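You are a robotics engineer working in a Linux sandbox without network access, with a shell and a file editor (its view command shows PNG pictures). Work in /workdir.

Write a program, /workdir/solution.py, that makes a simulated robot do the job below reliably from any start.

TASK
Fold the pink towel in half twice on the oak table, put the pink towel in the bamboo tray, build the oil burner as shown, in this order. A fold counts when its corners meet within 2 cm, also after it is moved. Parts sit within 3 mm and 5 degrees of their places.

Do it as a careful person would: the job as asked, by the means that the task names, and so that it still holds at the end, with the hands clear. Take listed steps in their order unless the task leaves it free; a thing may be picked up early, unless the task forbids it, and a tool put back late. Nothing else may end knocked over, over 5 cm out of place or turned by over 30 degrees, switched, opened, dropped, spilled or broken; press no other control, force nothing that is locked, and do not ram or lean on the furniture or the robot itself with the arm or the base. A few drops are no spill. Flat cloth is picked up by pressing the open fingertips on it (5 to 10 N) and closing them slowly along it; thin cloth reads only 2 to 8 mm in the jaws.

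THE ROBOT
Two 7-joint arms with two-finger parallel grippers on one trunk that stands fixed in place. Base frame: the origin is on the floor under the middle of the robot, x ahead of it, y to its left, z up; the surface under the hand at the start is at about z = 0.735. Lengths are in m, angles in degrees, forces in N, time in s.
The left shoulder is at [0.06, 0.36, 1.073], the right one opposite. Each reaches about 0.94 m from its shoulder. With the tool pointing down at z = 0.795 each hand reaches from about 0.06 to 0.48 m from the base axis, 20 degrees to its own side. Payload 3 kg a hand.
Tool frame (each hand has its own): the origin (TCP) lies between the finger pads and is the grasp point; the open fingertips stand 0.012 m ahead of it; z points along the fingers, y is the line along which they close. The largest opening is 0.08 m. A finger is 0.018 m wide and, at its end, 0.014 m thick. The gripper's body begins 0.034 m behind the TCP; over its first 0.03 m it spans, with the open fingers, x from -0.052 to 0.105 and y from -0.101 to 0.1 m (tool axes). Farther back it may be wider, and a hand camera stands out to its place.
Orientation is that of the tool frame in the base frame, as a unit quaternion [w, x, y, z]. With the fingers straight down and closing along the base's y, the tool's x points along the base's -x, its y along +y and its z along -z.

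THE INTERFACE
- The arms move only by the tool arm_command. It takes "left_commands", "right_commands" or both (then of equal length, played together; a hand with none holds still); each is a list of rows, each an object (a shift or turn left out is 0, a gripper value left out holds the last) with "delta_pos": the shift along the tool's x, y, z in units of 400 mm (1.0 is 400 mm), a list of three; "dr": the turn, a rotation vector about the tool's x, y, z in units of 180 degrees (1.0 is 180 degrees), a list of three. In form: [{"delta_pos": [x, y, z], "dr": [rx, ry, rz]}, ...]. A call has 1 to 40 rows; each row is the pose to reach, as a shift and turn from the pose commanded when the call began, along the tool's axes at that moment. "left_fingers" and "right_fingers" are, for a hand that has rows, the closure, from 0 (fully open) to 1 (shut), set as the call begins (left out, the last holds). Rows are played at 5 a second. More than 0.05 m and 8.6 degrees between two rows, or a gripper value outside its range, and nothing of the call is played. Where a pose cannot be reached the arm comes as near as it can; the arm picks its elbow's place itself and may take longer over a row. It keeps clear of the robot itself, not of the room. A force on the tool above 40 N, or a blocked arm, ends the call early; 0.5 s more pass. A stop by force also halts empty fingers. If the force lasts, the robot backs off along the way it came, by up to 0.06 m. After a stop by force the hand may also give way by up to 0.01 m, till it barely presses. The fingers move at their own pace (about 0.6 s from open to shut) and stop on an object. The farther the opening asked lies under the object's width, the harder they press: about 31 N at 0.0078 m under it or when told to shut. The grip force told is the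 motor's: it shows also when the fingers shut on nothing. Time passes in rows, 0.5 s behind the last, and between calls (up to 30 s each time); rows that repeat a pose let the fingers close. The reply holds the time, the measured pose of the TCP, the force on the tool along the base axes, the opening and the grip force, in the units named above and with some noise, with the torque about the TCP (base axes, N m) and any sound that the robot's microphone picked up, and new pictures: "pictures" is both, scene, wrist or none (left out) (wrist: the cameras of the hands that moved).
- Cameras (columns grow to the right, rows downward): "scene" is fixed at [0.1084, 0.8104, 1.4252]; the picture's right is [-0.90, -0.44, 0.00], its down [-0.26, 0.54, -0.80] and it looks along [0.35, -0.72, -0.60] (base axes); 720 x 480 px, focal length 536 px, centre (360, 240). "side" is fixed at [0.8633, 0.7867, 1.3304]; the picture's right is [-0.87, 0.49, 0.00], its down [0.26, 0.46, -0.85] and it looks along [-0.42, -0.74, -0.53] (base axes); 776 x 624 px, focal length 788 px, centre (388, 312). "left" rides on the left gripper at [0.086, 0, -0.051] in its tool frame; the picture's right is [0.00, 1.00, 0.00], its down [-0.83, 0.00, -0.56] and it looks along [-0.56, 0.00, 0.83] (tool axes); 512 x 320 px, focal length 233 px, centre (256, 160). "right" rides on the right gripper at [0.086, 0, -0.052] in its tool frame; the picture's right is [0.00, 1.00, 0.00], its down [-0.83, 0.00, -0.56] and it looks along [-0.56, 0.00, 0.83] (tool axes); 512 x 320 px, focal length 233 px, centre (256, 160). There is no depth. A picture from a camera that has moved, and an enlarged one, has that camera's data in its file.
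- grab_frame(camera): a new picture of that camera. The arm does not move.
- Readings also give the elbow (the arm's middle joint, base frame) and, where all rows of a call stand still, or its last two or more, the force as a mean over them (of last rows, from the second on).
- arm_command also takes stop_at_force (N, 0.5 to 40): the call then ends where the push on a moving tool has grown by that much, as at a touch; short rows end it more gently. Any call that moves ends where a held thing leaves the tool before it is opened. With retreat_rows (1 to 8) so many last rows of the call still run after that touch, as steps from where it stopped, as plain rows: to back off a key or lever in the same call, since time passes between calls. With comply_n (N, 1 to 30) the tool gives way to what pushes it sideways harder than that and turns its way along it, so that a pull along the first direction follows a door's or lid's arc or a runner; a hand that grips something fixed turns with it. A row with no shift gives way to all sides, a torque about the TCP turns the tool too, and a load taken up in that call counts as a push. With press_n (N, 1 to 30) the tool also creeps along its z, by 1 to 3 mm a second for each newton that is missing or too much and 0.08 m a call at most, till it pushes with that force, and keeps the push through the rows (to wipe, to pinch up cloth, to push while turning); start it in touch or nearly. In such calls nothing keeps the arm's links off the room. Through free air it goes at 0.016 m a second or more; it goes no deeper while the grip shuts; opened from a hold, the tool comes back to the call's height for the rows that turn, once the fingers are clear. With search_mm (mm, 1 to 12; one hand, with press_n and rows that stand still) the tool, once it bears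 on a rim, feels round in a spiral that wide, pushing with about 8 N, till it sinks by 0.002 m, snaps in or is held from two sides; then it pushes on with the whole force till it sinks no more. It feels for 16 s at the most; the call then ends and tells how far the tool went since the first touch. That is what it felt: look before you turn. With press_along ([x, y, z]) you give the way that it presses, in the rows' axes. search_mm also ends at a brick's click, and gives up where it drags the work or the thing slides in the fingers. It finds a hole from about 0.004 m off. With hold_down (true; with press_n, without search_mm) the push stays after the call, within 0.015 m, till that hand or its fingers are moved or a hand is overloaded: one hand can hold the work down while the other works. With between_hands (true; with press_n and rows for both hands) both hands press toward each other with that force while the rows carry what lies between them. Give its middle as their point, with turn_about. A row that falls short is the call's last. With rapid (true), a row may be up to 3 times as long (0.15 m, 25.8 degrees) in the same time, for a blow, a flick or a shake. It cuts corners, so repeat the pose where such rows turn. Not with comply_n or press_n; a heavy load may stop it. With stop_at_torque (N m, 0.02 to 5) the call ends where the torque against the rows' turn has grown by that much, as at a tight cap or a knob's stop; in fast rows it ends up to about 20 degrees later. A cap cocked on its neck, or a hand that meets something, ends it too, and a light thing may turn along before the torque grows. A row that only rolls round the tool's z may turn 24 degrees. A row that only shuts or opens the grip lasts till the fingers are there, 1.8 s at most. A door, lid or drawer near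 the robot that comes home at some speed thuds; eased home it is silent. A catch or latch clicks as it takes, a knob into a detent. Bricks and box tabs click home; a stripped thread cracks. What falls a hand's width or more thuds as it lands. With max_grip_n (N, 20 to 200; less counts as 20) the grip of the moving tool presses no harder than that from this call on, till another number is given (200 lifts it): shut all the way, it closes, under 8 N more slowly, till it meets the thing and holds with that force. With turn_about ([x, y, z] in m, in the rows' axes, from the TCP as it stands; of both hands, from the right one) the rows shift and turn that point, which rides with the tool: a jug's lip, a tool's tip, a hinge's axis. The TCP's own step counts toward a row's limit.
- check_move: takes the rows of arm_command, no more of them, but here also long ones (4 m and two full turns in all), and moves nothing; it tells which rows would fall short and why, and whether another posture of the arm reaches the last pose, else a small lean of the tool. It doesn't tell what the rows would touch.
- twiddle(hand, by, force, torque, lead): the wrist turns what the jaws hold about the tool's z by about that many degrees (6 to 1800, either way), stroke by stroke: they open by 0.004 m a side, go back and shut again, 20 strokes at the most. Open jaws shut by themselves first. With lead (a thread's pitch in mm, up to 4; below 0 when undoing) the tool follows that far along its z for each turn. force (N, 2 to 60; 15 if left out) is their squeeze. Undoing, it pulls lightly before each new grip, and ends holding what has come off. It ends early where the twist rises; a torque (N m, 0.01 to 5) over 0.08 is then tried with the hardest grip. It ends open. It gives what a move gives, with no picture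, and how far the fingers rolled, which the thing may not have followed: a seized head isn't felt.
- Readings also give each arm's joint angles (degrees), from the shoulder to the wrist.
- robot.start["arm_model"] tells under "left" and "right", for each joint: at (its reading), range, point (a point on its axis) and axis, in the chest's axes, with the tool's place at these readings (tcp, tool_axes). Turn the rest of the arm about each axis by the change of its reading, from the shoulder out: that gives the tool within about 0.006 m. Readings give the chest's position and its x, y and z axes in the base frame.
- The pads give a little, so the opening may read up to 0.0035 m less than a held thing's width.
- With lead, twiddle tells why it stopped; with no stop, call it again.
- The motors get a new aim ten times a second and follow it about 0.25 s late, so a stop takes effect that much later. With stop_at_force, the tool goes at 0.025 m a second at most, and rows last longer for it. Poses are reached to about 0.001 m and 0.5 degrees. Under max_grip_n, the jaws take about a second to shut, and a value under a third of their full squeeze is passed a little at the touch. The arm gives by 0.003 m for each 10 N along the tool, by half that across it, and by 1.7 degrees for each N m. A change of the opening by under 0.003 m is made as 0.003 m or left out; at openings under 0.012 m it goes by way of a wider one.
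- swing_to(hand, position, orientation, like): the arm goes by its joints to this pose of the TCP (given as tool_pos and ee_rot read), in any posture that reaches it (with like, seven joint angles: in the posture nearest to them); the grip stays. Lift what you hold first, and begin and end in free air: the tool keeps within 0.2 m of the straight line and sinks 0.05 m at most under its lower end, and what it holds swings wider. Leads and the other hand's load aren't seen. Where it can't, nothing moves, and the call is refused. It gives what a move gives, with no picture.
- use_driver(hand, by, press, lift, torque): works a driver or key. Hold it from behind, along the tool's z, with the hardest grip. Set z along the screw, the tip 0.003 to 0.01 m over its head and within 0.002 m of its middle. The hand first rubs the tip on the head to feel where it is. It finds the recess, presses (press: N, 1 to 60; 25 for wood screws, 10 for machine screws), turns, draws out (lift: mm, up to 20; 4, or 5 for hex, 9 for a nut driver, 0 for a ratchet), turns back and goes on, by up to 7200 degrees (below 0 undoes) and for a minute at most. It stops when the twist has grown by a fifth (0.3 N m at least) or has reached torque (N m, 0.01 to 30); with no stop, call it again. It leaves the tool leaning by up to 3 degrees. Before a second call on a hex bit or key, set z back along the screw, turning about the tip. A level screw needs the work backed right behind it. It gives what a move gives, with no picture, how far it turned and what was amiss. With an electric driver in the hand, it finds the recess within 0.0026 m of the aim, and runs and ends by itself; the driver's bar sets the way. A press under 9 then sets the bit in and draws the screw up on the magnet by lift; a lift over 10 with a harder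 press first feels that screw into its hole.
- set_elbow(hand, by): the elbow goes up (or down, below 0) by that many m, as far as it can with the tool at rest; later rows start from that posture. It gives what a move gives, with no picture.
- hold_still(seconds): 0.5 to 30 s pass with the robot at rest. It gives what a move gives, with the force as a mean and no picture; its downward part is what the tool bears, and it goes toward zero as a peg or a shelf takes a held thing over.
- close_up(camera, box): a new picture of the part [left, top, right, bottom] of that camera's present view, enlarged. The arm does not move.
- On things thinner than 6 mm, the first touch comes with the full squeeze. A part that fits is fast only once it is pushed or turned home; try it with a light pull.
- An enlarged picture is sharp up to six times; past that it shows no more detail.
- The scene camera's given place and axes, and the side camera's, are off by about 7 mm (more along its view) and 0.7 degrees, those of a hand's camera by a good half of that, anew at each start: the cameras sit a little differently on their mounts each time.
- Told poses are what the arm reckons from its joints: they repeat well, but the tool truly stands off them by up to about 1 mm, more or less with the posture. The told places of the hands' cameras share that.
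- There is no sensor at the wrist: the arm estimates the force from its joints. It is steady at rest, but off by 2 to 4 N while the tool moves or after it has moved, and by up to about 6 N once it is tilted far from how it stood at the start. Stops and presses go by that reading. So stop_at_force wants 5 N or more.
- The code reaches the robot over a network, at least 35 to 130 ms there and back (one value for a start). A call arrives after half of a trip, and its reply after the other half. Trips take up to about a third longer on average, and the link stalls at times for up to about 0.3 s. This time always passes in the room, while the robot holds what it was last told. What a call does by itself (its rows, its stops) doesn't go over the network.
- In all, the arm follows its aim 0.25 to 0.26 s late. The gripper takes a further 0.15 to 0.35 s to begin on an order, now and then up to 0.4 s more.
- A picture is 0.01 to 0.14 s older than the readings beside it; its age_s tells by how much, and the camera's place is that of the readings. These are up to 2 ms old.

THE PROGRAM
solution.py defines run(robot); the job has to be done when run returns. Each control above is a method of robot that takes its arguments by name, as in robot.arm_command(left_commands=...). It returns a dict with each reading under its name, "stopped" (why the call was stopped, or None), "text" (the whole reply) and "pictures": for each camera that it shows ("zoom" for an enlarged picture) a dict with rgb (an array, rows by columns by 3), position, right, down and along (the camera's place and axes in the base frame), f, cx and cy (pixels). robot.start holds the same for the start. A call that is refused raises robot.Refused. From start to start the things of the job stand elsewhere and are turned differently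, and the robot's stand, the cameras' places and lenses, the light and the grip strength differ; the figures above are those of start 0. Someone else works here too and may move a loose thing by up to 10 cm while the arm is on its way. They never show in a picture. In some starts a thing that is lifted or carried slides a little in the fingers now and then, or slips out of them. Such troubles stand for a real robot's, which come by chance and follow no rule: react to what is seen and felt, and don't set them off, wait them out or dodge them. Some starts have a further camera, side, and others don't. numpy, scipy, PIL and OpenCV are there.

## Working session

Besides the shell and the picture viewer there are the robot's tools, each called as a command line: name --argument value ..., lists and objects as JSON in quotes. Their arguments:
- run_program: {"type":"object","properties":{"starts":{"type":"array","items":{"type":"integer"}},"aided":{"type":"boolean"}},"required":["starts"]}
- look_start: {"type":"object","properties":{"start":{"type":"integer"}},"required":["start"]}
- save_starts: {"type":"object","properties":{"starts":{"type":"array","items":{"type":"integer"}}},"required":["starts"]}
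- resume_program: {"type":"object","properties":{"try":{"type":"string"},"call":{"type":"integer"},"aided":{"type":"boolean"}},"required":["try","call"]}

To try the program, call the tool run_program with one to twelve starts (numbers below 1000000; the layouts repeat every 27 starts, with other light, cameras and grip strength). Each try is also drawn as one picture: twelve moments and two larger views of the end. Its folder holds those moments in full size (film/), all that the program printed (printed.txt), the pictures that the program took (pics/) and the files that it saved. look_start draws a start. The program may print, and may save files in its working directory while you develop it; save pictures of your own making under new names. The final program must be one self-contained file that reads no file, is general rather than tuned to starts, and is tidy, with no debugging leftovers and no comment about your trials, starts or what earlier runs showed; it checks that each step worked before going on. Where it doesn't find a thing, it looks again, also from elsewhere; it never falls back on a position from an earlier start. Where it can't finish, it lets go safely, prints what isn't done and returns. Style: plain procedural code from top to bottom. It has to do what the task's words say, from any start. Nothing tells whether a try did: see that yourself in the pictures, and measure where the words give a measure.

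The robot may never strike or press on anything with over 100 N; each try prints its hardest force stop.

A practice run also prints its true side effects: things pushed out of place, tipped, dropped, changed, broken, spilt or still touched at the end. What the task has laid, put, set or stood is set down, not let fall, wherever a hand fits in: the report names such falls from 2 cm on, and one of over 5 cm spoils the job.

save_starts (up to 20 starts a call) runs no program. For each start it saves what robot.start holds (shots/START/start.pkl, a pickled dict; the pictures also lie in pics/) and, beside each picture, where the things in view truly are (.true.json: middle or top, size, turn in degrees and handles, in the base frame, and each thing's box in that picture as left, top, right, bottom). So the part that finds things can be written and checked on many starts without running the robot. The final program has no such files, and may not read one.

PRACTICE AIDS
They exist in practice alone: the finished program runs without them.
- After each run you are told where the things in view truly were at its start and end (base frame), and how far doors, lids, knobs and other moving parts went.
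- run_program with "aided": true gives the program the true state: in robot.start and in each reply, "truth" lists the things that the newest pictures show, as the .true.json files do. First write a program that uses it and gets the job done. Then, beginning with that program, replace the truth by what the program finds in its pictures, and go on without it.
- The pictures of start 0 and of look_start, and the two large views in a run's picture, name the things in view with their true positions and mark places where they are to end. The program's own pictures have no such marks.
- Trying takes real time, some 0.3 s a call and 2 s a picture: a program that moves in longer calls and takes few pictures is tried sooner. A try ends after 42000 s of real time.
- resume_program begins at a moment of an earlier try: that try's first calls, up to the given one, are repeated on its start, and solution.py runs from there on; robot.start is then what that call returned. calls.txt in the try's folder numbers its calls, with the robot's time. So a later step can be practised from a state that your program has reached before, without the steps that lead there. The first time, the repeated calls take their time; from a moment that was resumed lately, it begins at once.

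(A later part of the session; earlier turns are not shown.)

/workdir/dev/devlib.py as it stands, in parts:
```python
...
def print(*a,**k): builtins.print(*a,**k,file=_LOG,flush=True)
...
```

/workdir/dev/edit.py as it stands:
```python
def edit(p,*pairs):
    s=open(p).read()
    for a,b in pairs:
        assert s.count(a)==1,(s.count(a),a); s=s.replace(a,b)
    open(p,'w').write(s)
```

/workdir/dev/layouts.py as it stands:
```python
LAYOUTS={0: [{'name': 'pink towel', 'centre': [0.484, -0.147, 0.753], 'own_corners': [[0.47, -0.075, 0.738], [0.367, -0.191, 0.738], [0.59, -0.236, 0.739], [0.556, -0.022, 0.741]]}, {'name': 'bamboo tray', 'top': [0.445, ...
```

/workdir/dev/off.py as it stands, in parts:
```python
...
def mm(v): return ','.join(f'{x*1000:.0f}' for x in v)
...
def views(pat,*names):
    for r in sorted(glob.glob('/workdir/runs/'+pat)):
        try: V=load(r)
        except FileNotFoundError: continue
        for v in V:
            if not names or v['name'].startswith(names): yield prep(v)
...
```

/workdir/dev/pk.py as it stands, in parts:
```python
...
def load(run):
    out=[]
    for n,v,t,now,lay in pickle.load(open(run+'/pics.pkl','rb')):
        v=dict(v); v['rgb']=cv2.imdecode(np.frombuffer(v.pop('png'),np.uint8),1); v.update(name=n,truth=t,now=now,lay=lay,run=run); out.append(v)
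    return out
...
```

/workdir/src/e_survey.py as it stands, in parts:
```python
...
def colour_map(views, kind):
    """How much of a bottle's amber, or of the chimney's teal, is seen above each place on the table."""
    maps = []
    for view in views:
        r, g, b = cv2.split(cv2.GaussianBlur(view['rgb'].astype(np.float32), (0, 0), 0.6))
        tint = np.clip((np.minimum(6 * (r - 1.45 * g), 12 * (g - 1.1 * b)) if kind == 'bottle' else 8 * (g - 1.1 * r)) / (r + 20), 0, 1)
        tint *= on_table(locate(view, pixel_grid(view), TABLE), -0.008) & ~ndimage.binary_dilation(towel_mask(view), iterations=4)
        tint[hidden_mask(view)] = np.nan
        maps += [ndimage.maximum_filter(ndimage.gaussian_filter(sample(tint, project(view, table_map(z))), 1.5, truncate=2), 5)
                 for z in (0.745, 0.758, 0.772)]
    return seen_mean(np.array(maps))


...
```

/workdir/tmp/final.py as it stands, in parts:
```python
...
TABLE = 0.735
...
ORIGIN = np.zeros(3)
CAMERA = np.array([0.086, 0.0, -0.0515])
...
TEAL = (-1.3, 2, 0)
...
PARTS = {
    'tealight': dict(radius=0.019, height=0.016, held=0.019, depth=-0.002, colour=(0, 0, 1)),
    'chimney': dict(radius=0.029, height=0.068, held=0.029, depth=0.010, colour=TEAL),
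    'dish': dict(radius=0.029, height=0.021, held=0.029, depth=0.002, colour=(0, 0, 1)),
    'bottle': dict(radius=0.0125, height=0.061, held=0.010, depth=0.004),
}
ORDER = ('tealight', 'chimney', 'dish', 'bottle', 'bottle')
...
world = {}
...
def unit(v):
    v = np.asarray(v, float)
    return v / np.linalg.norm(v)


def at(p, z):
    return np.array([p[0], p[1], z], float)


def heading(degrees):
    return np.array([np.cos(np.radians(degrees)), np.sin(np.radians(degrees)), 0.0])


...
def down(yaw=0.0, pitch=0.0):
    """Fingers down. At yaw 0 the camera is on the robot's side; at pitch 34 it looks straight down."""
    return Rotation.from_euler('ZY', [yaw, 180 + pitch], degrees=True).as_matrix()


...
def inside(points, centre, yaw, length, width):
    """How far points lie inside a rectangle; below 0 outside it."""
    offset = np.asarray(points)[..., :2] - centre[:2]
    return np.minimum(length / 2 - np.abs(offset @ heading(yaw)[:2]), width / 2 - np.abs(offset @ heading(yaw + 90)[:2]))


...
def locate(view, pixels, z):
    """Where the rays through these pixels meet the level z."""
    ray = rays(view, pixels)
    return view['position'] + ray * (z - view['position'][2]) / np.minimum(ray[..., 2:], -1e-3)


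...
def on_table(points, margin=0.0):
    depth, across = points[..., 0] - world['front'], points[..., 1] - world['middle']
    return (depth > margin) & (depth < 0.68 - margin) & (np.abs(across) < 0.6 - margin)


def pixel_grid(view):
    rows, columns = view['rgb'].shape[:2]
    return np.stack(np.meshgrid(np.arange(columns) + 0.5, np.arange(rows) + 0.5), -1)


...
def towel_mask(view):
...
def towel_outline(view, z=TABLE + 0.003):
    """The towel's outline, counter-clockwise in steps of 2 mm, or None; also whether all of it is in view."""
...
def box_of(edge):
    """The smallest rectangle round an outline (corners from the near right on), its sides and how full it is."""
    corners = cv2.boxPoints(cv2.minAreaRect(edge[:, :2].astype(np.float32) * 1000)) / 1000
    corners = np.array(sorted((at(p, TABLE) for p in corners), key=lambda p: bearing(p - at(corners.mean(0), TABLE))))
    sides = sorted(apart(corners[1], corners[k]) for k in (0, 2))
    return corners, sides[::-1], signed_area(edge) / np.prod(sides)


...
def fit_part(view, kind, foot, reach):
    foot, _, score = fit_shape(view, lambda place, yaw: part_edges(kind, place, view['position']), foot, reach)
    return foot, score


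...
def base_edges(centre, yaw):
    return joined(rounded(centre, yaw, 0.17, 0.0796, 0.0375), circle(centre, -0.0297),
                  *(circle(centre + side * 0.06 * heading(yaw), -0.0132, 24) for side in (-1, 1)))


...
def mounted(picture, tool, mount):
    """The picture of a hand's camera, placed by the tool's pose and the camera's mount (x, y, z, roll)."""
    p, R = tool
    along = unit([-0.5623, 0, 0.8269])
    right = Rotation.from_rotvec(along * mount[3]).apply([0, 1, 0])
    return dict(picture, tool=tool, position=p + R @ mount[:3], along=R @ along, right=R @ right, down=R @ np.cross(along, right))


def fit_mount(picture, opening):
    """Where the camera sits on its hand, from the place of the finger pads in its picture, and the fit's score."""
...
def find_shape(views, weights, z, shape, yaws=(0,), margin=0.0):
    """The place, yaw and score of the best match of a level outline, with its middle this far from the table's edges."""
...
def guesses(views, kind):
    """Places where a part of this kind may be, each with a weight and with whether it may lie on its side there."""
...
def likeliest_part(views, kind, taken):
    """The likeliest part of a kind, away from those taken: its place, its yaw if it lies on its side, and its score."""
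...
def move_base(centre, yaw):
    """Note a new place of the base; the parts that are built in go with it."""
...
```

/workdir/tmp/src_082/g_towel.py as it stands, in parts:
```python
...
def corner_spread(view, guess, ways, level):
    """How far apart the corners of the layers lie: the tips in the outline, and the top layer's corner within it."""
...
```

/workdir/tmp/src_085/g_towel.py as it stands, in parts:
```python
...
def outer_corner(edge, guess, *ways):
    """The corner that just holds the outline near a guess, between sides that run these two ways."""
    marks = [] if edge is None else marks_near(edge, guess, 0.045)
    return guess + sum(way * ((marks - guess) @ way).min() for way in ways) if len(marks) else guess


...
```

```bash
cd /workdir && cat dev/off.py; cat dev/l9.py | head -50; cat src/g_towel.py
```

```text
# offline access to the solution's parts
import sys,glob; sys.path.insert(0,'/workdir/dev')
from pk import load
from mont import mont
from layouts import LAYOUTS
for f in sorted(glob.glob('/workdir/src/[a-e]_*.py')): exec(compile(open(f).read(),f,'exec'))
def mm(v): return ','.join(f'{x*1000:.0f}' for x in v)
def mm1(v): return ','.join(f'{x*1000:.1f}' for x in v)
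KIND={'unlit tealight':'tealight','burner chimney':'chimney','oil dish':'dish','geranium oil bottle':'bottle'}
def prep(v):
    h=v['hand']; state['now']=v['now']
    if 'tool' not in v: v['tool']=pose(h); v['gap']=gap(h)
    for k in('position','right','down','along'): v[k]=np.array(v[k],float)
    L=LAYOUTS[v['lay']['n']]; b=[t for t in L if t['name']=='bamboo tray'][0]; b=np.array(b.get('top') or b['centre'])
    world.update(bamboo=(at(b,.755),0),front=b[0]-.2,middle=b[1]+.345); return v
def views(pat,*names):
    for r in sorted(glob.glob('/workdir/runs/'+pat)):
        try: V=load(r)
        except FileNotFoundError: continue
        for v in V:
            if not names or v['name'].startswith(names): yield prep(v)
def bgr(v): return v['rgb'][:,:,::-1].copy()
def draw(im,v,P,col=(255,0,0),closed=True):
    cv2.polylines(im,[((project(v,P)-.5)*16).round().astype(np.int32)],closed,col,1,cv2.LINE_AA,4)
def label(im,v,P,s,col=(255,0,0)):
    u,w=project(v,P); cv2.circle(im,(int(u),int(w)),3,col,1); cv2.putText(im,s,(int(u)+4,int(w)),0,.4,col)
def tag(v): return v['run'].split('/')[-1].replace('_start','/')+' '+v['name']

def true_of(v,name):
    return [t for t in LAYOUTS[v['lay']['n']] if t['name']==name]
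_M={}
def calibrated(V):
    out=[]
    for v in V:
        k=(v['run'],v['hand'])
        if k not in _M:
            m,q=fit_mount({k:x for k,x in v.items() if k!='gap'},v['gap']); _M[k]=m
            if q<.4: print('weak mount',k,q)
        out.append(mounted(v,v['tool'],_M[k]))
    return out
__name__='x'; exec(open('/workdir/dev/l5.py').read()); import time
for pat in sys.argv[1:]:
  for name,W,T in groups(pat):
    if any(p['kind']=='chimney' and p['built'] for p in world['parts']): continue
    t0=time.time(); f,l,q=likeliest_part(W,'chimney',[p for p in world['parts'] if p['built']]); t=[t for v in W for t in v['truth'] if t['name']=='burner chimney']
    if t: e=apart(t[0]['centre'],f); print(name,l and round(l),round(q,2),mm([e]),t[0]['tilt'],f'{time.time()-t0:.0f}s',end=' | ',flush=True)
# ---------------------------------------------------------------- handling the towel

def choose_place():
    """Choose where the towel's near hem lies while it is folded: beside the bamboo tray, as near as the arms work with ease.

    Its left end comes a little nearer still if that keeps the fingers off the rim of the parts tray."""
    middle = world['bamboo'][0][1] + 0.128 + LONG / 2
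    asides = np.abs([middle + SIDE[hand] * (LONG / 2 - INSET) - shoulder(hand)[1] for hand in HANDS])
    ends = np.maximum(world['front'] + 0.025, 0.06 + np.sqrt(np.maximum(0, 0.335 ** 2 - asides ** 2)))
    left, right = np.maximum(ends, ends.max() - 0.045)
    left = next((x for x in left - np.arange(0, 0.025, 0.004)
                 if inside((x + 0.062, middle + LONG / 2 + 0.02), *world['tray'], 0.27, 0.22) < 0), left)
    world['place'] = np.array([(left + right) / 2, middle, TABLE]), bearing((LONG - 2 * INSET, right - left))


def fold_place(depth=0.0, aside=0.0, z=TABLE):
    """A point behind and to the left of the middle of that hem."""
    origin, yaw = world['place']
    return at(origin + depth * heading(yaw) + aside * heading(yaw + 90), z)


def see_towel(near, distance, name, z=TABLE + 0.003):
    """The towel's whole outline, looking from farther off or from elsewhere where need be. The picture is kept."""
    for _ in range(4):
        state['overview'] = look_at('right', near, distance, name, opening=0.08)
        edge, whole = towel_outline(state['overview'], z)
        if whole and signed_area(edge) > 0.16 * LONG * SHORT:
            return edge
        near = fold_place(0.15) if edge is None else edge.mean(0)
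        distance = min(distance + 0.06, 0.48)
    if edge is None:
        raise Trouble('the towel was not found')
    return edge


def across(direction, near_yaw):
    """The orientation, nearest to a yaw, in which the fingers close along a direction."""
    return down(near_yaw + (bearing(direction) - near_yaw) % 180 - 90)


def gripping(hands):
    return all(0.0015 < gap(hand) < 0.02 for hand in hands)


def marks_near(edge, p, reach=0.03):
    return edge[np.linalg.norm((edge - p)[:, :2], axis=1) < reach]


def outer_corner(edge, guess, *ways):
    """The corner that just holds the outline near a guess, between sides that run these two ways."""
    marks = [] if edge is None else marks_near(edge, guess, 0.045)
    return guess + sum(way * ((marks - guess) @ way).min() for way in ways) if len(marks) else guess


def outline_shift(hand, marks):
    """How far these marks of the towel's outline lie off in a close look; None if the outline is no longer there."""
    edge = towel_outline(snap(hand, 'hover'), marks[0, 2])[0]
    if edge is None:
        return None
    tree, shift = spatial.cKDTree(edge), np.zeros(3)
    for _ in range(15):
        misses, nearest = tree.query(marks + shift)
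        shift = (edge[nearest] - marks).mean(0)
    note_shift(hand, shift, misses)  # DEV
    return shift if np.linalg.norm(shift) < 0.03 and np.median(misses) < 0.006 else None


def press_on(hand, p, R, opening, force, marks=None):
    """Press the open fingers down at p, following the marks. False, with the hand in the air, if that can't be done."""
    if not travel({hand: (at(p, 0.81), R)}, 0.86, {hand: opening}, rest=1):
        return False
    shift = ORIGIN if marks is None else outline_shift(hand, marks)
    if shift is None:
        return False
    move({hand: (at(p + shift, 0.785), R)})
    move({hand: (p + shift + UP * 0.004, R)}, step=0.003, stop_at_force=8)
    stay([hand], 3, press_n=force)
    note_joints('', hand, 45)  # DEV
    if abs(state['now'][hand + '_joint angles'][4]) < 135:
        return True
    unwind(hand)
    return False


def shut_on_cloth(hand, force):
    """Shut the fingers, easing off the table if they jam on it. True if they hold cloth."""
    if not stay([hand], 1, {hand: 0}, press_n=force, max_grip_n=200):
        move({hand: (pose(hand)[0] + UP * 0.002, pose(hand)[1])}, openings={hand: 0}, rest=2)
    return gripping([hand])


def pinch_edge(hand, p, out, R, marks, opening, lean, rolls):
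    """Take flat cloth by its edge at p: the inner finger pins it while the outer one scoops the edge up against it."""
    if not press_on(hand, at(p - (opening / 2 - 0.01) * out, 0.751), leaned(R, out, lean), opening, 8, marks):
        return False
    stroke = (opening - 0.012) / (len(rolls) + 0.2)
    for roll in rolls:
        p, R = pose(hand)
        opening -= stroke
        shift = (UP * np.radians(roll) * opening - out * stroke) / 2
        path = [(p + shift * share, leaned(R, out, -roll * share)) for share in (0.5, 1)]
        play({hand: path}, {hand: opening}, press_n=8, max_grip_n=200 if roll else 20)
    return shut_on_cloth(hand, 8)


def bite(hand, p, R, opening, marks):
    """Take a corner of cloth between fingers that stand on the table on both sides of it."""
    if not press_on(hand, at(p, 0.748), R, opening, 5, marks):
        return False
    for step in np.arange(opening - 0.015, 0.025, -0.015):
        stay([hand], 1, {hand: step}, press_n=5)
    return shut_on_cloth(hand, 5)


def gather(hand, p, R):
    """Pinch up a pleat of cloth between fingers that both stand on it, more firmly if they catch too little."""
    for opening, force in ((0.04, 5), (0.045, 7), (0.05, 9)):
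        if not press_on(hand, at(p, 0.75), R, opening, force):
            break
        for share in (0.75, 0.5):
            stay([hand], 1, {hand: opening * share}, press_n=force)
        if shut_on_cloth(hand, force) and gap(hand) > 0.0025:
            return True
        release([hand])
    return False


def release(hands, opening=0.05):
    if hands:
        stay(hands, 1, dict.fromkeys(hands, opening))
        rise(hands, 0.08)


def has_room(hand, p, R, points, opening=0.05):
    """Whether a hand can close at p without meeting anything but the towel."""
    return (on_table(p) and strain(hand, at(p, 0.79), R) < 0.01
            and all(clearance(p, R, opening * share, points) > 0.002 for share in (1, 0.5, 0)))


def plan_corner(hand, corner, flat, turn, points):
    """How a hand takes a corner: the inset of an edge pinch (0 for a bite) and the orientations for taking and holding it."""
    tip, hem, side = corner
    hold = down(turn - 90 * SIDE[hand])
    for inset in (INSET, 0.03, 0.04, 0) if flat else (0, INSET, 0.03):
        inward = hem if inset else unit(hem + side)
        take = across(np.cross(inward, UP), turn - 90 * SIDE[hand])
        p, opening = (tip + inset * hem + 0.01 * side, 0.04) if inset else (tip + INSET * inward, 0.05)
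        if has_room(hand, at(p, 0.752), take, points, opening) and has_room(hand, at(p, 0.764), hold, points, 0.01):
            return corner, inset, take, hold
    return None


def plan_hem(edge, spread):
    """A plan for each hand to take a corner of the likeliest hem that both have room for; none if there is no such hem."""
    points, pairs = obstacles(), hem_pairs(edge)
    if spread:
        pairs = sorted(((score - 3 * (edge[i, 0] + edge[j, 0]) / 2, i, j) for score, i, j in pairs
                        if apart(edge[i], edge[j]) > 0.345), reverse=True)
    for score, first, second in pairs:
        if score < pairs[0][0] - (1.0 if spread else 0.3):
            break
        (a, a_hem, a_side), (b, b_side, b_hem) = corner_at(edge, first), corner_at(edge, second)
        corners = sorted([(a, a_hem, a_side), (b, b_hem, b_side)], key=lambda corner: -corner[0][1])
        chord, plans = unit(corners[0][0] - corners[1][0]), {}
        for hand, (tip, hem, side) in zip(HANDS, corners):
            flat = spread and apart(a, b) > 0.38 and abs(hem @ chord) > 0.94 and abs(hem @ side) < 0.28
            plans[hand] = plan_corner(hand, (tip, hem, side), flat, bearing(chord) - 90, points)
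        note_hem(score, a, b, plans, 0, 0)  # DEV
        if all(plans.values()) and apart(a, b) > 0.21:
            return plans
    return {}


def take_corner(hand, edge, plan):
    """Take a corner as planned, trying again if the fingers close on nothing."""
    (tip, hem, side), inset, take, hold = plan
    marks, out = marks_near(edge, tip), -unit(side - (side @ hem) * hem)
    for depth in (0.018, 0.013, 0.028):
        if inset:
            taken = pinch_edge(hand, tip + inset * hem, out, take, marks, 0.04, 7, (0, 9, 8, 4))
        else:
            taken = bite(hand, tip + depth * unit(hem + side), take, 2 * depth + 0.018, marks)
        if taken:
            return inset or move({hand: (pose(hand)[0] + UP * 0.012, hold)})
        if pose(hand)[0][2] > 0.8:
            break
        release([hand])
    return False


def take_one(edge, indices, hands):
    """Take the first of these corners of an outline that one of these hands has room for."""
    points = obstacles()
    for index in indices:
        tip, ahead, behind = corner = corner_at(edge, index)
        inward = unit(ahead + behind)
        for hand in hands[::1 if tip[1] > fold_place()[1] else -1]:
            R = across(np.cross(inward, UP), -60 * SIDE[hand])
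            if has_room(hand, at(tip + INSET * inward, 0.752), R, points):
                note_one(hand, tip, inward)  # DEV
                make_way(OTHER[hand])
                return take_corner(hand, edge, (corner, 0, R, R))
    return False


def take_anywhere(edge, turn):
    """Take the towel's top layer, near a corner of its outline if there is room; later turns begin at other ones.

    The first is the one where the layers of a folded towel end."""
    points, middle, contour = obstacles(), edge.mean(0), edge[:, :2].astype(np.float32)
    inward = heading(135 if inside(middle, *world['bamboo'], 0.284, 0.23) > 0 else 45)
    corners = sorted((corner_at(edge, index) for index, _ in outline_corners(edge)), key=lambda corner: corner[0] @ inward)
    spots = list(np.roll([tip + 0.05 * unit(ahead + behind) for tip, ahead, behind in corners], -(turn // 2), 0))
    spots += [middle + share * (p - middle) for share in (0.6, 0.3, 0) for p in np.roll(edge, 70 * turn, 0)[::25]]
    for p in sorted(spots, key=lambda p: cv2.pointPolygonTest(contour, tuple(p[:2]), True) < 0.025):
        for hand in HANDS[::1 if p[1] > fold_place()[1] else -1]:
            for R in (down(-yaw * SIDE[hand]) for yaw in (45, 0, 90)):
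                if has_room(hand, at(p, 0.756), R, points):
                    note_one(hand, p, UP)  # DEV
                    park(OTHER[hand])
                    return gather(hand, p, R)
    return False


def take_next(hand):
    """Take the corner that trails farthest from the other hand, which lets go first if it is in the way."""
    other = OTHER[hand]
    edge = towel_outline(look_at(hand, fold_place(0.09, 0.1 * SIDE[hand] - 0.03), 0.3, 'tip', opening=0.08))[0]
    corners = [] if edge is None else outline_corners(edge)
    corners.sort(key=lambda corner: -SIDE[hand] * edge[corner[0], 1] - 0.06 * corner[1])
    indices = [index for index, _ in corners if apart(edge[index], pose(other)[0]) > 0.1][:1]
    if indices and apart(edge[indices[0]], pose(other)[0]) < 0.25:
        put_down(other)
    return take_one(edge, indices, [hand])


def both_hands(depth, half, z, aside=0.0):
    """Both hands over the folding place with the towel between them, this far behind its near edge."""
    return {hand: (fold_place(depth, aside + SIDE[hand] * half, z), down(world['place'][1] - 90 * SIDE[hand])) for hand in HANDS}


def hang_towel(widest):
    """Lift the towel, draw it straight between the hands and shake it out. Returns half their distance; 0 after a slip."""
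    half = min(apart(pose('left')[0], pose('right')[0]) / 2, widest) - 0.008
    lifted = {hand: (at(pose(hand)[0], max(0.8, pose(hand)[0][2])), pose(hand)[1]) for hand in HANDS}
    if not (move(lifted, both_hands(0.1, half, 0.95), both_hands(0.1, half, 1.07), step=0.035) and gripping(HANDS)):
        return 0
    raise_elbows(HANDS)
    taut = not move(both_hands(0.1, widest, 1.07), step=0.002, stop_at_force=5)
    note_grip('taut', 'left')  # DEV
    half = apart(pose('left')[0], pose('right')[0]) / 2 - 0.003 * taut
    move(*(both_hands(depth, half, 1.07) for depth in (0.14, 0.1, 0.06, 0.1) * 2), step=0.048, rest=5)
    return half if gripping(HANDS) else 0


def lowest_point(hand):
    """How high the towel that hangs from this hand ends, as the other hand's camera sees it."""
    other = OTHER[hand]
    stand = np.array([0.52, fold_place()[1] - 0.03 + 0.38 * SIDE[other], 1.0])
    travel({other: (stand, down(bearing(pose(hand)[0] - stand), -20))}, 1.0, rest=1)
    view = snap(other, 'hang')
    eye, ways = view['position'], rays(view, pixel_grid(view)[towel_mask(view)])
    return (eye[2] + ways[:, 2] * apart(eye, pose(hand)[0]) / np.linalg.norm(ways[:, :2], axis=1)).min(initial=0.96)


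def trail_towel(hand):
    """Let the towel hang from one hand and draw it sideways onto the table, so that its lowest corner trails."""
    other, depth, landing = OTHER[hand], 0.09, -0.03 - 0.1 * SIDE[hand]
    if gripping(HANDS):
        move(both_hands(0.1, 0.12, 1.1), step=0.035)
    stay([other], 1, {other: 0.08})
    park(other)
    p, R = pose(hand)
    top, hold = fold_place(depth, landing, 1.225), down(world['place'][1] - 90 * SIDE[hand])
    high = leaned(hold, shoulder(hand) - top, 25)
    move({hand: (at(p, max(p[2], 0.82)), R)}, {hand: (at((p + top) / 2, max(p[2], 1.05)), hold)}, {hand: (top, high)}, step=0.03, rest=4)
    drop = max(0, lowest_point(hand) - TABLE - 0.025)
    note_low(hand, drop)  # DEV
    way = ((0, 1.225 - drop, high), (0.1, 1.175 - drop, high), (0.2, 1.125 - drop, hold), (0.37, 0.86 - drop / 4, hold))
    return move(*({hand: (fold_place(depth, landing + run * SIDE[hand], z), R)} for run, z, R in way), step=0.025) and gripping([hand])


def put_down(hand):
    """Lay the end of the trailing towel down on the folding place."""
    move({hand: (fold_place(0.14, -0.02 + 0.19 * SIDE[hand], 0.785), pose(hand)[1])}, step=0.02)
    release([hand])


def put_back():
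    """Lay down on the table what the hands still hold."""
    holding = [hand for hand in HANDS if gripping([hand])]
    if holding and pose(holding[0])[0][2] > 0.87:
        holding = holding[:1]
        trail_towel(holding[0])
    if len(holding) == 1 and pose(holding[0])[0][2] > 0.8:
        park(OTHER[holding[0]])
        put_down(holding[0])
    elif holding:
        move({hand: (at(pose(hand)[0], 0.775), pose(hand)[1]) for hand in holding}, step=0.02)
    release([hand for hand in HANDS if gap(hand) < 0.02])


def lay_down(half, aside, way):
    """Lay the hanging towel down along a way of depths and heights. Its end first skims along, so that it cannot tuck under."""
    return (move(*(both_hands(depth, half, 1.09, aside) for depth in (0, -0.05)), step=0.03, rest=3)
            and move(*(both_hands(depth, half, z, aside) for depth, z in way), step=0.02) and gripping(HANDS))


def lay_half(half, aside, lower):
    """Lay the lower half of the towel that hangs by a hem on the folding place."""
    way = ((-0.05, 1.03), (0, 1.016), (0.06, 1.005), (0.105, 0.972), (0.178, 0.921), (0.186, 0.875))
    return lay_down(half, aside, [(depth + lower * (depth <= 0) / 2, z - lower) for depth, z in way])


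def farthest():
    """How far back the leaflet lets the hands lay the towel."""
    return np.clip(((leaflet_points() - fold_place()) @ heading(world['place'][1])).min() - 0.095, 0.186, 0.275)


def lay_diagonal(half):
    """Lay all of the towel that hangs by its diagonal on the folding place."""
    spare = farthest() - 0.186
    way = ((-0.03, 0.985), (0, 0.972), (0.05 + 0.7 * spare, 0.957), (0.09 + 0.8 * spare, 0.922), (0.186 + spare, 0.785))
    return lay_down(half, -0.02, way)


def take_upper_tip(hand):
    """Two corners trail from the towel's diagonal. Take the one on this hand's side, unless it lies beneath the other.

    The hem of the upper one runs on across the cloth, past the notch between the two.
    Returns whether it was taken, and on which side the upper one lies."""
    view = look_at(hand, fold_place(0.09, 0.04 * SIDE[hand]), 0.27, 'tips', opening=0.08)
    edge = towel_outline(view)[0]
    corners = [] if edge is None else [index for index, _ in outline_corners(edge) if abs(edge[index, 1] - fold_place(0, -0.02)[1]) < 0.17]
    tips = sorted(corners, key=lambda index: apart(edge[index], fold_place(-0.2)))[:2]
    if len(tips) < 2:
        return False, OTHER[hand]
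    left, right = sorted(tips, key=lambda index: -edge[index, 1])
    run = np.roll(edge, -left, 0)[:(right - left) % len(edge) + 1]
    notch = run[np.argmax(np.cross(run - edge[left], edge[left] - edge[right])[:, 2])]
    image, shifts, tips = tones(view), shift_grid(0.003), dict(left=left, right=right)

    def hem_score(side):
        ways = [heading(yaw) for yaw in bearing(notch - edge[tips[side]]) + np.arange(-12, 13, 2)]
        return max(edge_score(view, image, line(notch + 0.015 * way, notch + 0.06 * way, 24), 1.5, shifts).max() for way in ways)

    note_tips(hand, hem_score('left'), hem_score('right'), edge[left], edge[right])  # DEV
    upper = max(HANDS, key=hem_score)
    clear = upper == hand and hem_score(hand) > 0.25 and tips[hand] in sharp_corners(edge)
    return clear and take_one(edge, [tips[hand]], [hand]), upper


def find_hem(hand, free):
    """Get from any hold on the towel to its diagonal, by the corners that hang lowest, and from there to a long hem.

    free is the hand that first lets go of the diagonal. Returns half the hands' distance, or 0 if that fails."""
    half = 0
    for _ in range(8):
        diagonal = half > 0.205 and lay_diagonal(half)
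        hand = hand if gripping([hand]) else OTHER[hand]
        if diagonal:
            release([free])
            hand = OTHER[free]
            taken, free = take_upper_tip(free)
        elif gripping([hand]):
            taken = trail_towel(hand) and take_next(OTHER[hand])
        else:
            break
        hand, half = OTHER[hand] if taken else hand, hang_towel(0.24) if gripping(HANDS) else 0
        if diagonal and 0.16 < half < 0.195:
            return half
    return 0


def free_corners():
    """The two corners of the hem that lies on the table, as the hands' cameras see them; None unless it lies flat."""
    corners = [corner_near(towel_outline(snap(hand, 'half'))[0], fold_place(0.01, SIDE[hand] * LONG / 2), 0.05)
               for hand in HANDS]
    note_half(corners)  # DEV
    if any(corner is None for corner in corners) or abs(apart(corners[0][0], corners[1][0]) - LONG) > 0.012:
        return None
    return corners[0][0], corners[1][0]


def fold_over(half, aside, left, right):
    """Bring the held hem down on the one that lies on the table, let go and stroke it home."""
    along = unit(left - right)
    back = np.cross(along, UP)

    def hem(short, z, lean=0):
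        middle = at((left + right) / 2, z) + (aside - 0.01) * along + (short - 0.001) * back
        return {hand: (middle + SIDE[hand] * (half * along + 0.004 * back), leaned(across(back, -90 * SIDE[hand]), back, lean))
                for hand in HANDS}

    if not (move(hem(0.13, 0.862), hem(0.08, 0.815), hem(0.026, 0.772), step=0.02) and gripping(HANDS)):
        return False
    note_before(1)  # DEV
    move(hem(0.018, 0.77), hem(0.011, 0.768), step=0.008, openings=dict.fromkeys(HANDS, 0.032))
    move(hem(-0.012, 0.77), hem(-0.03, 0.78), step=0.012)
    move(hem(-0.03, 0.8, 7), hem(-0.01, 0.83, 7), rest=1)
    note_after(1)  # DEV
    move(hem(0.03, 0.86))
    return True


def measures(edge, length, width):
    """Whether an outline is that of a neat rectangle of this size."""
    _, sides, fill = box_of(edge)
    note_box(sides, fill)  # DEV
    return -0.015 < sides[0] - length < 0.018 + 0.042 * length and -0.015 < sides[1] - width < 0.024 and fill > 0.86


def take_towel(turn, method):
    """Look at the towel and hang it up by a long hem.

    A loose 'heap' is taken by two corners, 'laid' cloth by one unless it lies spread out, and 'layers' by the top one.
    Returns half the hands' distance, or 0 after a mishap, and their insets if both hold the hem flat."""
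    edge = see_towel(fold_place(0.115), 0.4, 'spread')
    spread = signed_area(edge) > 0.62 * LONG * SHORT
    plans = plan_hem(edge, spread) if method == 'heap' or method == 'laid' and spread else {}
    layers = method == 'layers' or box_of(edge)[2] > 0.85 and not spread
    if plans:
        park('right')
        if all(take_corner(hand, edge, plans[hand]) for hand in HANDS):
            half = hang_towel(LONG / 2 - 0.005)
            insets = [plans[hand][1] for hand in HANDS]
            if half > 0.143 or pose('left')[0][2] < 0.86:
                return half, insets if all(insets) and 2 * half + sum(insets) > LONG - 0.016 else None
    elif layers or not take_one(edge, sharp_corners(edge), HANDS):
        take_anywhere(edge, turn)
    hand = min(HANDS, key=gap)
    return find_hem(hand, 'left' if np.prod((pose(hand)[0] - edge.mean(0))[:2]) > 0 else 'right'), None


def fold_once(method):
    """Hang the towel up by a long hem; fold it if it hangs straight, else lay it out flat and take it anew.

    Returns where the right corner of the lower half was seen."""
    mishaps = 0
    for turn in range(14):
        if state['now']['t'] > PATIENCE:
            break
        half, insets = take_towel(turn, 'layers' if mishaps % 3 == 2 else method)
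        aside, lower = ((insets[1] - insets[0]) / 2, 0) if insets else (0.004, 0.012)
        for _ in range(2 if insets else 1):
            laid = half and lay_half(half, aside, lower)
            corners = laid and insets and free_corners()
            if corners or not laid:
                break
        if corners and fold_over(half, aside, *corners):
            return corners[1]
        if laid and not corners:
            move(both_hands(min(farthest(), 0.23), half, 0.805, aside), step=0.025)
        method, mishaps = 'laid', 0 if laid else mishaps + 1
        put_back()
    raise Trouble('the towel could not be spread out and folded')


def fold_end(edge):
    """Take the strip by its left end, draw it clear of the bamboo tray and lay that end on the other one."""
    hand = 'right'
    corner, _, _, left = box_of(edge)[0]
    along = unit(left - corner)
    back, R = np.cross(along, UP), across(along, 0)
    corner, left = outer_corner(edge, corner, back, along), outer_corner(edge, left, back, -along)

    def room(spot):
        within = inside(spot + np.linspace(-0.06, 0.021, 12)[:, None] * along, *world['tray'], 0.27, 0.22)
        return min(0.014, max(-within.max(), within.min() - 0.005))

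    def end(short, z, behind=0.0):
        return {hand: (at(corner + (depth + behind) * back + short * along, z), R)}

    spot = max((edge[np.argmin(np.linalg.norm((edge - left - depth * back)[:, :2], axis=1))]
                for depth in (0.06, 0.065, 0.055, 0.07, 0.05, 0.075, 0.08, 0.045)), key=room)
    depth = (spot - left) @ back
    note_spot(depth, room(spot))  # DEV
    if not (pinch_edge(hand, spot, along, R, marks_near(edge, spot), 0.054, 10, (0, 8, 6, 2)) and gap(hand) > 0.0055):
        return False
    p, draw = pose(hand)[0], max(0, world['bamboo'][0][1] + 0.163 - corner[1]) * along
    corner = corner + draw
    if not (move({hand: (at(p, 0.772), R)}, {hand: (at(p + draw, 0.775), R)}, step=0.01)
            and move(end(0.3, 0.86), end(0.19, 0.915), step=0.025)
            and move(end(0.12, 0.86), end(0.075, 0.81), step=0.02, rest=1) and gripping([hand])):
        return False
    guess = corner  # DEV
    corner = outer_corner(towel_outline(snap(hand, 'top'), TABLE + 0.01)[0], corner, back, along)
    note_top(corner, guess)  # DEV
    move(end(0.051, 0.784, 0.002), end(0.046, 0.782, 0.002), step=0.012)
    note_before(2)  # DEV
    stroke = ((0.036, 0.78), (0.016, 0.778), (-0.035, 0.782), (-0.045, 0.84))
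    move(*(end(short, z, 0.002) for short, z in stroke), step=0.015, openings={hand: 0.04})
    return True


def fold_again(below):
    """Fold the strip in half. False if the first fold turns out untidy: askew, tucked under, or hiding the corner below."""
    back = heading(world['place'][1])
    for _ in range(3):
        edge = see_towel(fold_place(0.07), 0.3, 'strip', TABLE + 0.006)
        overhang = min((below - outer_corner(edge, below, back)) @ back, 2 * box_of(edge)[1][1] - SHORT)
        if not measures(edge, LONG, SHORT / 2) or signed_area(edge) < 1.003 * LONG * SHORT / 2 or overhang > 0.018:
            return False
        if fold_end(edge):
            return True
        release(['right'])
    return False


def draw_into_tray(hand, inward):
    """Draw the folded towel into the tray by its corner, so that it trails round to fit, and lower that corner."""
    p, centre = at(pose(hand)[0], 0.782), world['bamboo'][0]
    stops = [(p + 0.135 * (inward - heading(yaw)), down(yaw)) for yaw in np.linspace(bearing(inward), max(105, bearing(inward)), 5)]
    way = ((-0.015, 0.08, 110), (-0.01, 0.03, 115), (0.003, -0.018, 125), (0.028, -0.05, 135), (0.078, -0.055, 145))
    stops += [(at(centre + (x, y, 0), 0.785), down(yaw)) for x, y, yaw in way if centre[1] + y < p[1] or yaw == 145]
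    move(*({hand: stop} for stop in stops), step=0.012)
    p, R = pose(hand)
    move({hand: (at(p, min(p[2], 0.76)), R)}, step=0.008)


def put_in_tray(limit):
    """Put the folded towel in the tray by the corner where its four layers end. False if they lie over limit apart."""
    hand, corner, near = 'right', fold_place(0, -LONG / 2), fold_place(0.05, -0.07)
    find_bamboo()
    for depth in (0.031, 0.027, 0.033, 0.03, 0.028, 0.031, 0.029):
        edge = see_towel(near, 0.3, 'packet', TABLE + 0.014)
        if not measures(edge, LONG / 2, SHORT / 2):
            return False
        box = box_of(edge)[0]
        nearest = np.argmin(np.linalg.norm((box - corner)[:, :2], axis=1))
        ways = [unit(box[(nearest + way) % 4] - box[nearest]) for way in (1, -1)]
        corner, inward = outer_corner(edge, box[nearest], *ways), unit(sum(ways))
        p, R = corner + depth * inward, down(bearing(inward))
        travel({hand: (at(p, 0.82), R)}, 0.86, {hand: 0.08}, rest=1)
        in_tray = inside(edge, *world['bamboo'], 0.284, 0.23).min() > -0.004
        spread = corner_spread(snap(hand, 'corner'), state['overview'], corner, ways, TABLE + 0.004 * in_tray)
        if in_tray or spread > limit + 0.0025:
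            return spread < limit
        if bite(hand, p, R, 0.08, marks_near(edge, corner)) and gap(hand) > 0.0075:
            draw_into_tray(hand, inward)
            corner, near = pose(hand)[0], world['bamboo'][0]
        release([hand], 0.08)
    return False


def fold_towel():
    """Fold the towel twice and put it in the tray, measuring it after each step; if it is untidy, start afresh."""
    for attempt in range(10):
        corner = fold_once('layers' if attempt else 'heap')
        if fold_again(corner) and put_in_tray(0.019 + 0.0005 * attempt):
            return
    raise Trouble('the towel does not lie neatly folded in the tray')
```

```bash
cd /workdir && cat > dev/w1.py <<'E'
exec(open('/workdir/dev/off.py').read()); exec(open('/workdir/src/f_parts.py').read())
import json,time,os
from PIL import Image
A=unit([-0.5623,0,0.8269]); RT=np.array([0,1.,0]); M=np.stack([RT,np.cross(A,RT),A],1)
def raw(path):
    j=json.load(open(path[:-4]+'.json')); v={k:np.array(x,float) if isinstance(x,list) else x for k,x in j.items()}
    v['rgb']=np.array(Image.open(path).convert('RGB'))
    R=Rotation.from_matrix(np.stack([v['right'],v['down'],v['along']],1)@M.T).as_matrix()
    return v,(v['position']-R@CAMERA,R)
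def parts_views(run,ids,n):
    # the given camera data is off the nominal mount by a fixed amount: take it from the start, where the tool is known
    v0,(p0,R0)=raw(run+'/pics/000_left.png'); D=R0.T@down(0)
    V=[raw(f'{run}/pics/{i:03d}_left.png') for i in ids]
    m=np.median([fit_mount(v,.0801)[0] for v,_ in V],0)
    out=[]
    for v,(p,R) in V:
        R=R@D; p=v['position']-R@CAMERA
        out.append(dict(mounted(v,(p,R),m),gap=.08))
    L=LAYOUTS[n%27]; g=lambda name:[t for t in L if t['name']==name]
    b=g('bamboo tray')[0]; b=np.array(b.get('top') or b['centre']); world.clear()
    world.update(bamboo=(at(b,.755),0),front=b[0]-.2,middle=b[1]+.345,parts=[])
    l=g('oil burner leaflet'); world['leaflet']=(at(l[0]['centre']-.0965*heading(l[0]['yaw']+90),TABLE),l[0]['yaw']+90) if l else (np.array([b[0]+.25,b[1]+.35,TABLE]),0)
    return out
def search(views,verbose=False):
    world['parts']=[]; world.pop('base',0)
    *world['tray'], tray = find_shape(views, (-1, 0, 0.5), TABLE + 0.009, tray_edges, np.arange(-90, 90, 2))
    centre, yaw, base = find_shape(views, TEAL, TABLE + 0.018, lambda yaw: base_edges(ORIGIN, yaw), np.arange(-90, 90, 3))
    move_base(centre,yaw); print('tray',mm(world['tray'][0]),round(tray,2),'base',mm(centre),round(base,2),end=' | ')
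    for kind in sorted(ORDER,key=lambda k:-PARTS[k]['radius']):
        foot,lies,score=likeliest_part(views,kind,world['parts']); world['parts'].append(dict(kind=kind,foot=foot,lies=lies,built=False))
        print(kind,mm(foot[:2]),lies,round(score,2),end=' | ')
    print()
    if verbose:
        for g,w,_ in guesses(views,'bottle'): print('  ',mm(g),round(w,2),[round(fit_part(v,'bottle',g,.012)[1],2) for v in views])
if __name__=='__main__':
    V=parts_views('runs/088_start216',[196,198,200,202,206,209,211,213],216)
    print([mm(v['tool'][0]) for v in V])
    search(V[:4],1); search(V,1)
    V=parts_views('runs/088_start216',[14,16,19,21],216); search(V,1)
E
python3 dev/w1.py
```

```text
['449,336,1040', '569,334,1039', '569,64,1039', '449,65,1039', '421,-86,1039', '561,-86,1040', '630,214,1040', '421,214,1039']
tray 540,254,744 0.98 base 616,242,753 0.98 | chimney 449,276 None 0.78 | dish 316,267 None 0.82 | tealight 393,404 None 0.94 | bottle 444,481 None 0.63 | bottle 239,228 None 0.07 | 
   442,480,735 0.91 [np.float64(0.67), np.float64(0.69), np.float64(0.24), np.float64(0.32)]
   248,186,735 0.29 [np.float64(0.08), np.float64(0.0), np.float64(0.0), np.float64(0.07)]
   248,216,735 0.26 [np.float64(0.28), np.float64(0.0), np.float64(0.0), np.float64(0.12)]
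   246,-294,735 0.25 [np.float64(0.0), np.float64(0.0), np.float64(0.0), np.float64(0.07)]
   246,22,735 0.2 [np.float64(0.11), np.float64(0.0), np.float64(0.0), np.float64(0.19)]
tray 540,252,744 0.97 base 616,244,753 0.98 | chimney 449,276 None 0.77 | dish 315,267 None 0.83 | tealight 393,404 None 0.94 | bottle 444,481 None 0.65 | bottle 545,291 None 0.26 | 
   442,480,735 0.89 [np.float64(0.67), np.float64(0.69), np.float64(0.24), np.float64(0.32), np.float64(0.0), np.float64(0.0), np.float64(0.73), np.float64(0.58)]
   548,302,739 0.37 [np.float64(0.53), np.float64(0.49), np.float64(0.7), np.float64(0.51), np.float64(0.56), np.float64(0.45), np.float64(0.48), np.float64(0.62)]
   246,-390,735 0.27 [np.float64(0.0), np.float64(0.0), np.float64(0.0), np.float64(0.0), np.float64(0.11), np.float64(0.0), np.float64(0.0), np.float64(0.0)]
   424,504,735 0.26 [np.float64(0.18), np.float64(0.3), np.float64(0.0), np.float64(0.0), np.float64(0.0), np.float64(0.0), np.float64(0.3), np.float64(0.16)]
   458,506,735 0.26 [np.float64(0.14), np.float64(0.22), np.float64(0.0), np.float64(0.0), np.float64(0.0), np.float64(0.0), np.float64(0.18), np.float64(0.29)]
tray 540,254,744 0.98 base 616,242,753 0.98 | chimney 362,-25 None 0.63 | dish 315,267 None 0.82 | tealight 393,404 None 0.95 | bottle 544,291 None 0.63 | bottle 445,482 None 0.63 | 
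   444,480,735 0.9 [np.float64(0.65), np.float64(0.7), np.float64(0.27), np.float64(0.34)]
   542,298,739 0.9 [np.float64(0.58), np.float64(0.61), np.float64(0.71), np.float64(0.52)]
   352,-24,735 0.52 [np.float64(0.26), np.float64(0.22), np.float64(0.16), np.float64(0.21)]
   248,214,735 0.3 [np.float64(0.27), np.float64(0.0), np.float64(0.0), np.float64(0.13)]
   248,176,735 0.29 [np.float64(0.22), np.float64(0.0), np.float64(0.0), np.float64(0.06)]
```

```bash
cd /workdir && cat > dev/w2.py <<'E'
__name__='x'; exec(open('/workdir/dev/w1.py').read())
V=parts_views('runs/088_start216',[196,198,200,202,206,209,211,213,14,16,19,21],216)
for v in V:
    m=towel_mask(v); print(m.sum(), mm(locate(v,pixel_grid(v)[m].mean(0),.76)) if m.any() else '')
import collections
S=[]
for v in views('08[3-7]*','parts'):
    m=towel_mask(v)
    if m.any(): S.append((int(m.sum()),bool(m[[0,-1]].any() or m[:,[0,-1]].any()),int(v['rgb'][m][:,0].mean())))
print(len(S),sorted(s for s in S if s[0]<2500))
E
python3 dev/w2.py
```

```text
305 544,293,760
193 544,293,760
122 538,297,760
212 541,296,760
11133 458,-413,760
11230 460,-412,760
102 780,-159,760
242 543,293,760
3915 498,-37,760
3386 507,-31,760
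16039 497,-131,760
14255 488,-130,760Traceback (most recent call last):
  File "/workdir/dev/w2.py", line 7, in <module>
    for v in views('08[3-7]*','parts'):
             ~~~~~^^^^^^^^^^^^^^^^^^^^
  File "<string>", line 21, in views
  File "<string>", line 14, in prep
KeyError: 'n'
```

```bash
cd /workdir && python3 - <<'E'
import numpy as np
C={212:[[0.648,-0.501,0.753],[0.651,-0.503,0.746],[0.639,-0.503,0.744],[0.64,-0.505,0.766]],
213:[[0.539,-0.51,0.766],[0.533,-0.509,0.743],[0.542,-0.512,0.747],[0.552,-0.511,0.747]],
214:[[0.526,-0.41,0.743],[0.529,-0.415,0.767],[0.543,-0.415,0.753],[0.53,-0.414,0.749]],
215:[[0.681,-0.458,0.762],[0.689,-0.457,0.743],[0.694,-0.451,0.749],[0.698,-0.456,0.756]],
216:[[0.552,-0.501,0.753],[0.548,-0.503,0.748],[0.547,-0.505,0.743],[0.546,-0.51,0.76]],
217:[[0.535,-0.408,0.763],[0.541,-0.403,0.743],[0.544,-0.404,0.751],[0.547,-0.408,0.759]],
218:[[0.652,-0.518,0.749],[0.647,-0.514,0.745],[0.635,-0.515,0.743],[0.634,-0.519,0.762]],
219:[[0.737,-0.455,0.76],[0.739,-0.453,0.743],[0.752,-0.453,0.749],[0.757,-0.456,0.756]],
220:[[0.756,-0.504,0.749],[0.744,-0.503,0.748],[0.739,-0.5,0.743],[0.746,-0.509,0.761]],
221:[[0.621,-0.51,0.767],[0.64,-0.508,0.743],[0.639,-0.509,0.749],[0.635,-0.513,0.761]],
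222:[[0.635,-0.509,0.761],[0.641,-0.504,0.743],[0.649,-0.507,0.75],[0.649,-0.508,0.756]],
223:[[0.528,-0.407,0.762],[0.534,-0.407,0.743],[0.541,-0.405,0.747],[0.544,-0.409,0.756]]}
for k,c in C.items():
    c=np.array(c)*1000; d=c[:,None]-c
    h=np.linalg.norm(d[...,:2],axis=2); t=np.linalg.norm(d,axis=2)
    print(k,'horiz all',h.max().round(1),'neighbours',[h[i,(i+1)%4].round(0) for i in range(4)],'3D all',t.max().round(1),'3D nb',[t[i,(i+1)%4].round(0) for i in range(4)])
E
```

```text
212 horiz all 12.0 neighbours [np.float64(4.0), np.float64(12.0), np.float64(2.0), np.float64(9.0)] 3D all 22.9 3D nb [np.float64(8.0), np.float64(12.0), np.float64(22.0), np.float64(16.0)]
213 horiz all 19.1 neighbours [np.float64(6.0), np.float64(9.0), np.float64(10.0), np.float64(13.0)] 3D all 23.8 3D nb [np.float64(24.0), np.float64(10.0), np.float64(10.0), np.float64(23.0)]
214 horiz all 17.7 neighbours [np.float64(6.0), np.float64(14.0), np.float64(13.0), np.float64(6.0)] 3D all 24.7 3D nb [np.float64(25.0), np.float64(20.0), np.float64(14.0), np.float64(8.0)]
215 horiz all 17.1 neighbours [np.float64(8.0), np.float64(8.0), np.float64(6.0), np.float64(17.0)] 3D all 20.6 3D nb [np.float64(21.0), np.float64(10.0), np.float64(9.0), np.float64(18.0)]
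216 horiz all 10.8 neighbours [np.float64(4.0), np.float64(2.0), np.float64(5.0), np.float64(11.0)] 3D all 17.7 3D nb [np.float64(7.0), np.float64(5.0), np.float64(18.0), np.float64(13.0)]
217 horiz all 12.0 neighbours [np.float64(8.0), np.float64(3.0), np.float64(5.0), np.float64(12.0)] 3D all 21.5 3D nb [np.float64(21.0), np.float64(9.0), np.float64(9.0), np.float64(13.0)]
218 horiz all 18.0 neighbours [np.float64(6.0), np.float64(12.0), np.float64(4.0), np.float64(18.0)] 3D all 22.2 3D nb [np.float64(8.0), np.float64(12.0), np.float64(19.0), np.float64(22.0)]
219 horiz all 20.0 neighbours [np.float64(3.0), np.float64(13.0), np.float64(6.0), np.float64(20.0)] 3D all 22.4 3D nb [np.float64(17.0), np.float64(14.0), np.float64(9.0), np.float64(20.0)]
220 horiz all 17.5 neighbours [np.float64(12.0), np.float64(6.0), np.float64(11.0), np.float64(11.0)] 3D all 21.3 3D nb [np.float64(12.0), np.float64(8.0), np.float64(21.0), np.float64(16.0)]
221 horiz all 19.1 neighbours [np.float64(19.0), np.float64(1.0), np.float64(6.0), np.float64(14.0)] 3D all 30.7 3D nb [np.float64(31.0), np.float64(6.0), np.float64(13.0), np.float64(16.0)]
222 horiz all 14.1 neighbours [np.float64(8.0), np.float64(9.0), np.float64(1.0), np.float64(14.0)] 3D all 19.6 3D nb [np.float64(20.0), np.float64(11.0), np.float64(6.0), np.float64(15.0)]
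223 horiz all 16.1 neighbours [np.float64(6.0), np.float64(7.0), np.float64(5.0), np.float64(16.0)] 3D all 19.9 3D nb [np.float64(20.0), np.float64(8.0), np.float64(10.0), np.float64(17.0)]
```

```bash
cd /workdir && python3 - <<'E'
import sys; sys.path.insert(0,'dev')
from edit import edit
edit('src/e_survey.py',("""        tint *= on_table(locate(view, pixel_grid(view), TABLE), -0.008) & ~ndimage.binary_dilation(towel_mask(view), iterations=4)
""","""        tint *= on_table(locate(view, pixel_grid(view), TABLE), -0.008)
        # A small pink patch may be a bottle rather than the towel.
        towel = towel_mask(view)
        if towel.sum() > 800:
            tint[ndimage.binary_dilation(towel, iterations=4)] = 0
"""))
E
python3 dev/w1.py | grep tray
cat > dev/w3.py <<'E'
__name__='x'; exec(open('/workdir/dev/w1.py').read()); exec(open('/workdir/src/g_towel.py').read())
note_spread=lambda s:0
TRUE=dict(zip(range(212,224),(12,19.1,17.7,17.1,10.8,12,18,20,17.5,19.1,14.1,16.1)))
def hand_views(run,files,hand):
    v0,(p0,R0)=raw(f'{run}/pics/000_{hand}.png'); D=R0.T@down(0)
    first=sorted(glob.glob(f'{run}/pics/00?_{hand}.png'))+sorted(glob.glob(f'{run}/pics/010_{hand}.png'))
    m=np.median([fit_mount(raw(f)[0],.0801)[0] for f in first],0); out=[]
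    for f in files:
        v,(p,R)=raw(f); R=R@D; p=v['position']-R@CAMERA; out.append(dict(mounted(v,(p,R),m),gap=.08))
    return out
for n in TRUE:
    run=f'runs/088_start{n}'; parts_views(run,[0],n)
    F=sorted(glob.glob(run+'/pics/*_right.png'),key=lambda f:int(f.split('/')[-1].split('_')[0]))
    V=hand_views(run,F,'right'); res=[]
    for a,c in zip(V,V[1:]):
        if abs(c['tool'][0][2]-.82)<.009 and a['tool'][0][2]>.9:
            edge,whole=towel_outline(a,TABLE+.014)
            if edge is None: continue
            box,sides,fill=box_of(edge)
            if sides[0]>.24 or fill<.85: continue
            k=np.argmin(np.linalg.norm((box-c['tool'][0])[:,:2],axis=1)); ways=[unit(box[(k+w)%4]-box[k]) for w in(1,-1)]
            corner=outer_corner(edge,box[k],*ways); t=inside(edge,*world['bamboo'],.284,.23).min()>-.012
            res.append(('T' if t else '')+f'{1000*corner_spread(c,a,corner,ways,TABLE+.004*t):.1f}')
    print(n,TRUE[n],res,flush=True)
E
python3 dev/w3.py
```

```text
tray 540,254,744 0.98 base 616,242,753 0.98 | chimney 449,276 None 0.78 | dish 316,267 None 0.82 | tealight 393,404 None 0.94 | bottle 545,291 None 0.63 | bottle 444,481 None 0.63 | 
tray 540,252,744 0.97 base 616,244,753 0.98 | chimney 449,276 None 0.77 | dish 315,267 None 0.83 | tealight 393,404 None 0.94 | bottle 444,481 None 0.65 | bottle 545,291 None 0.57 | 
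tray 540,254,744 0.98 base 616,242,753 0.98 | chimney 362,-25 None 0.63 | dish 315,267 None 0.82 | tealight 393,404 None 0.95 | bottle 544,291 None 0.63 | bottle 445,482 None 0.63 | 
212 12 ['8.3', 'T12.1']
213 19.1 ['12.3', 'T15.0']
214 17.7 ['24.3', '16.7', '18.6', 'T14.4']
215 17.1 ['14.8', 'T17.5']
216 10.8 ['14.1', 'T7.5']
217 12 ['15.5', '10.6', 'T12.3']
218 18 ['20.4', '5.4', 'T24.9', '23.1', 'T20.0', '26.8', 'T19.6']
219 20 ['27.8', '19.1', 'T22.5', '14.6', 'T18.4']
220 17.5 ['23.0', 'T14.6']
221 19.1 ['15.5', 'T17.8']
222 14.1 ['8.4', 'T16.1']
223 16.1 ['13.9', 'T16.9']
```

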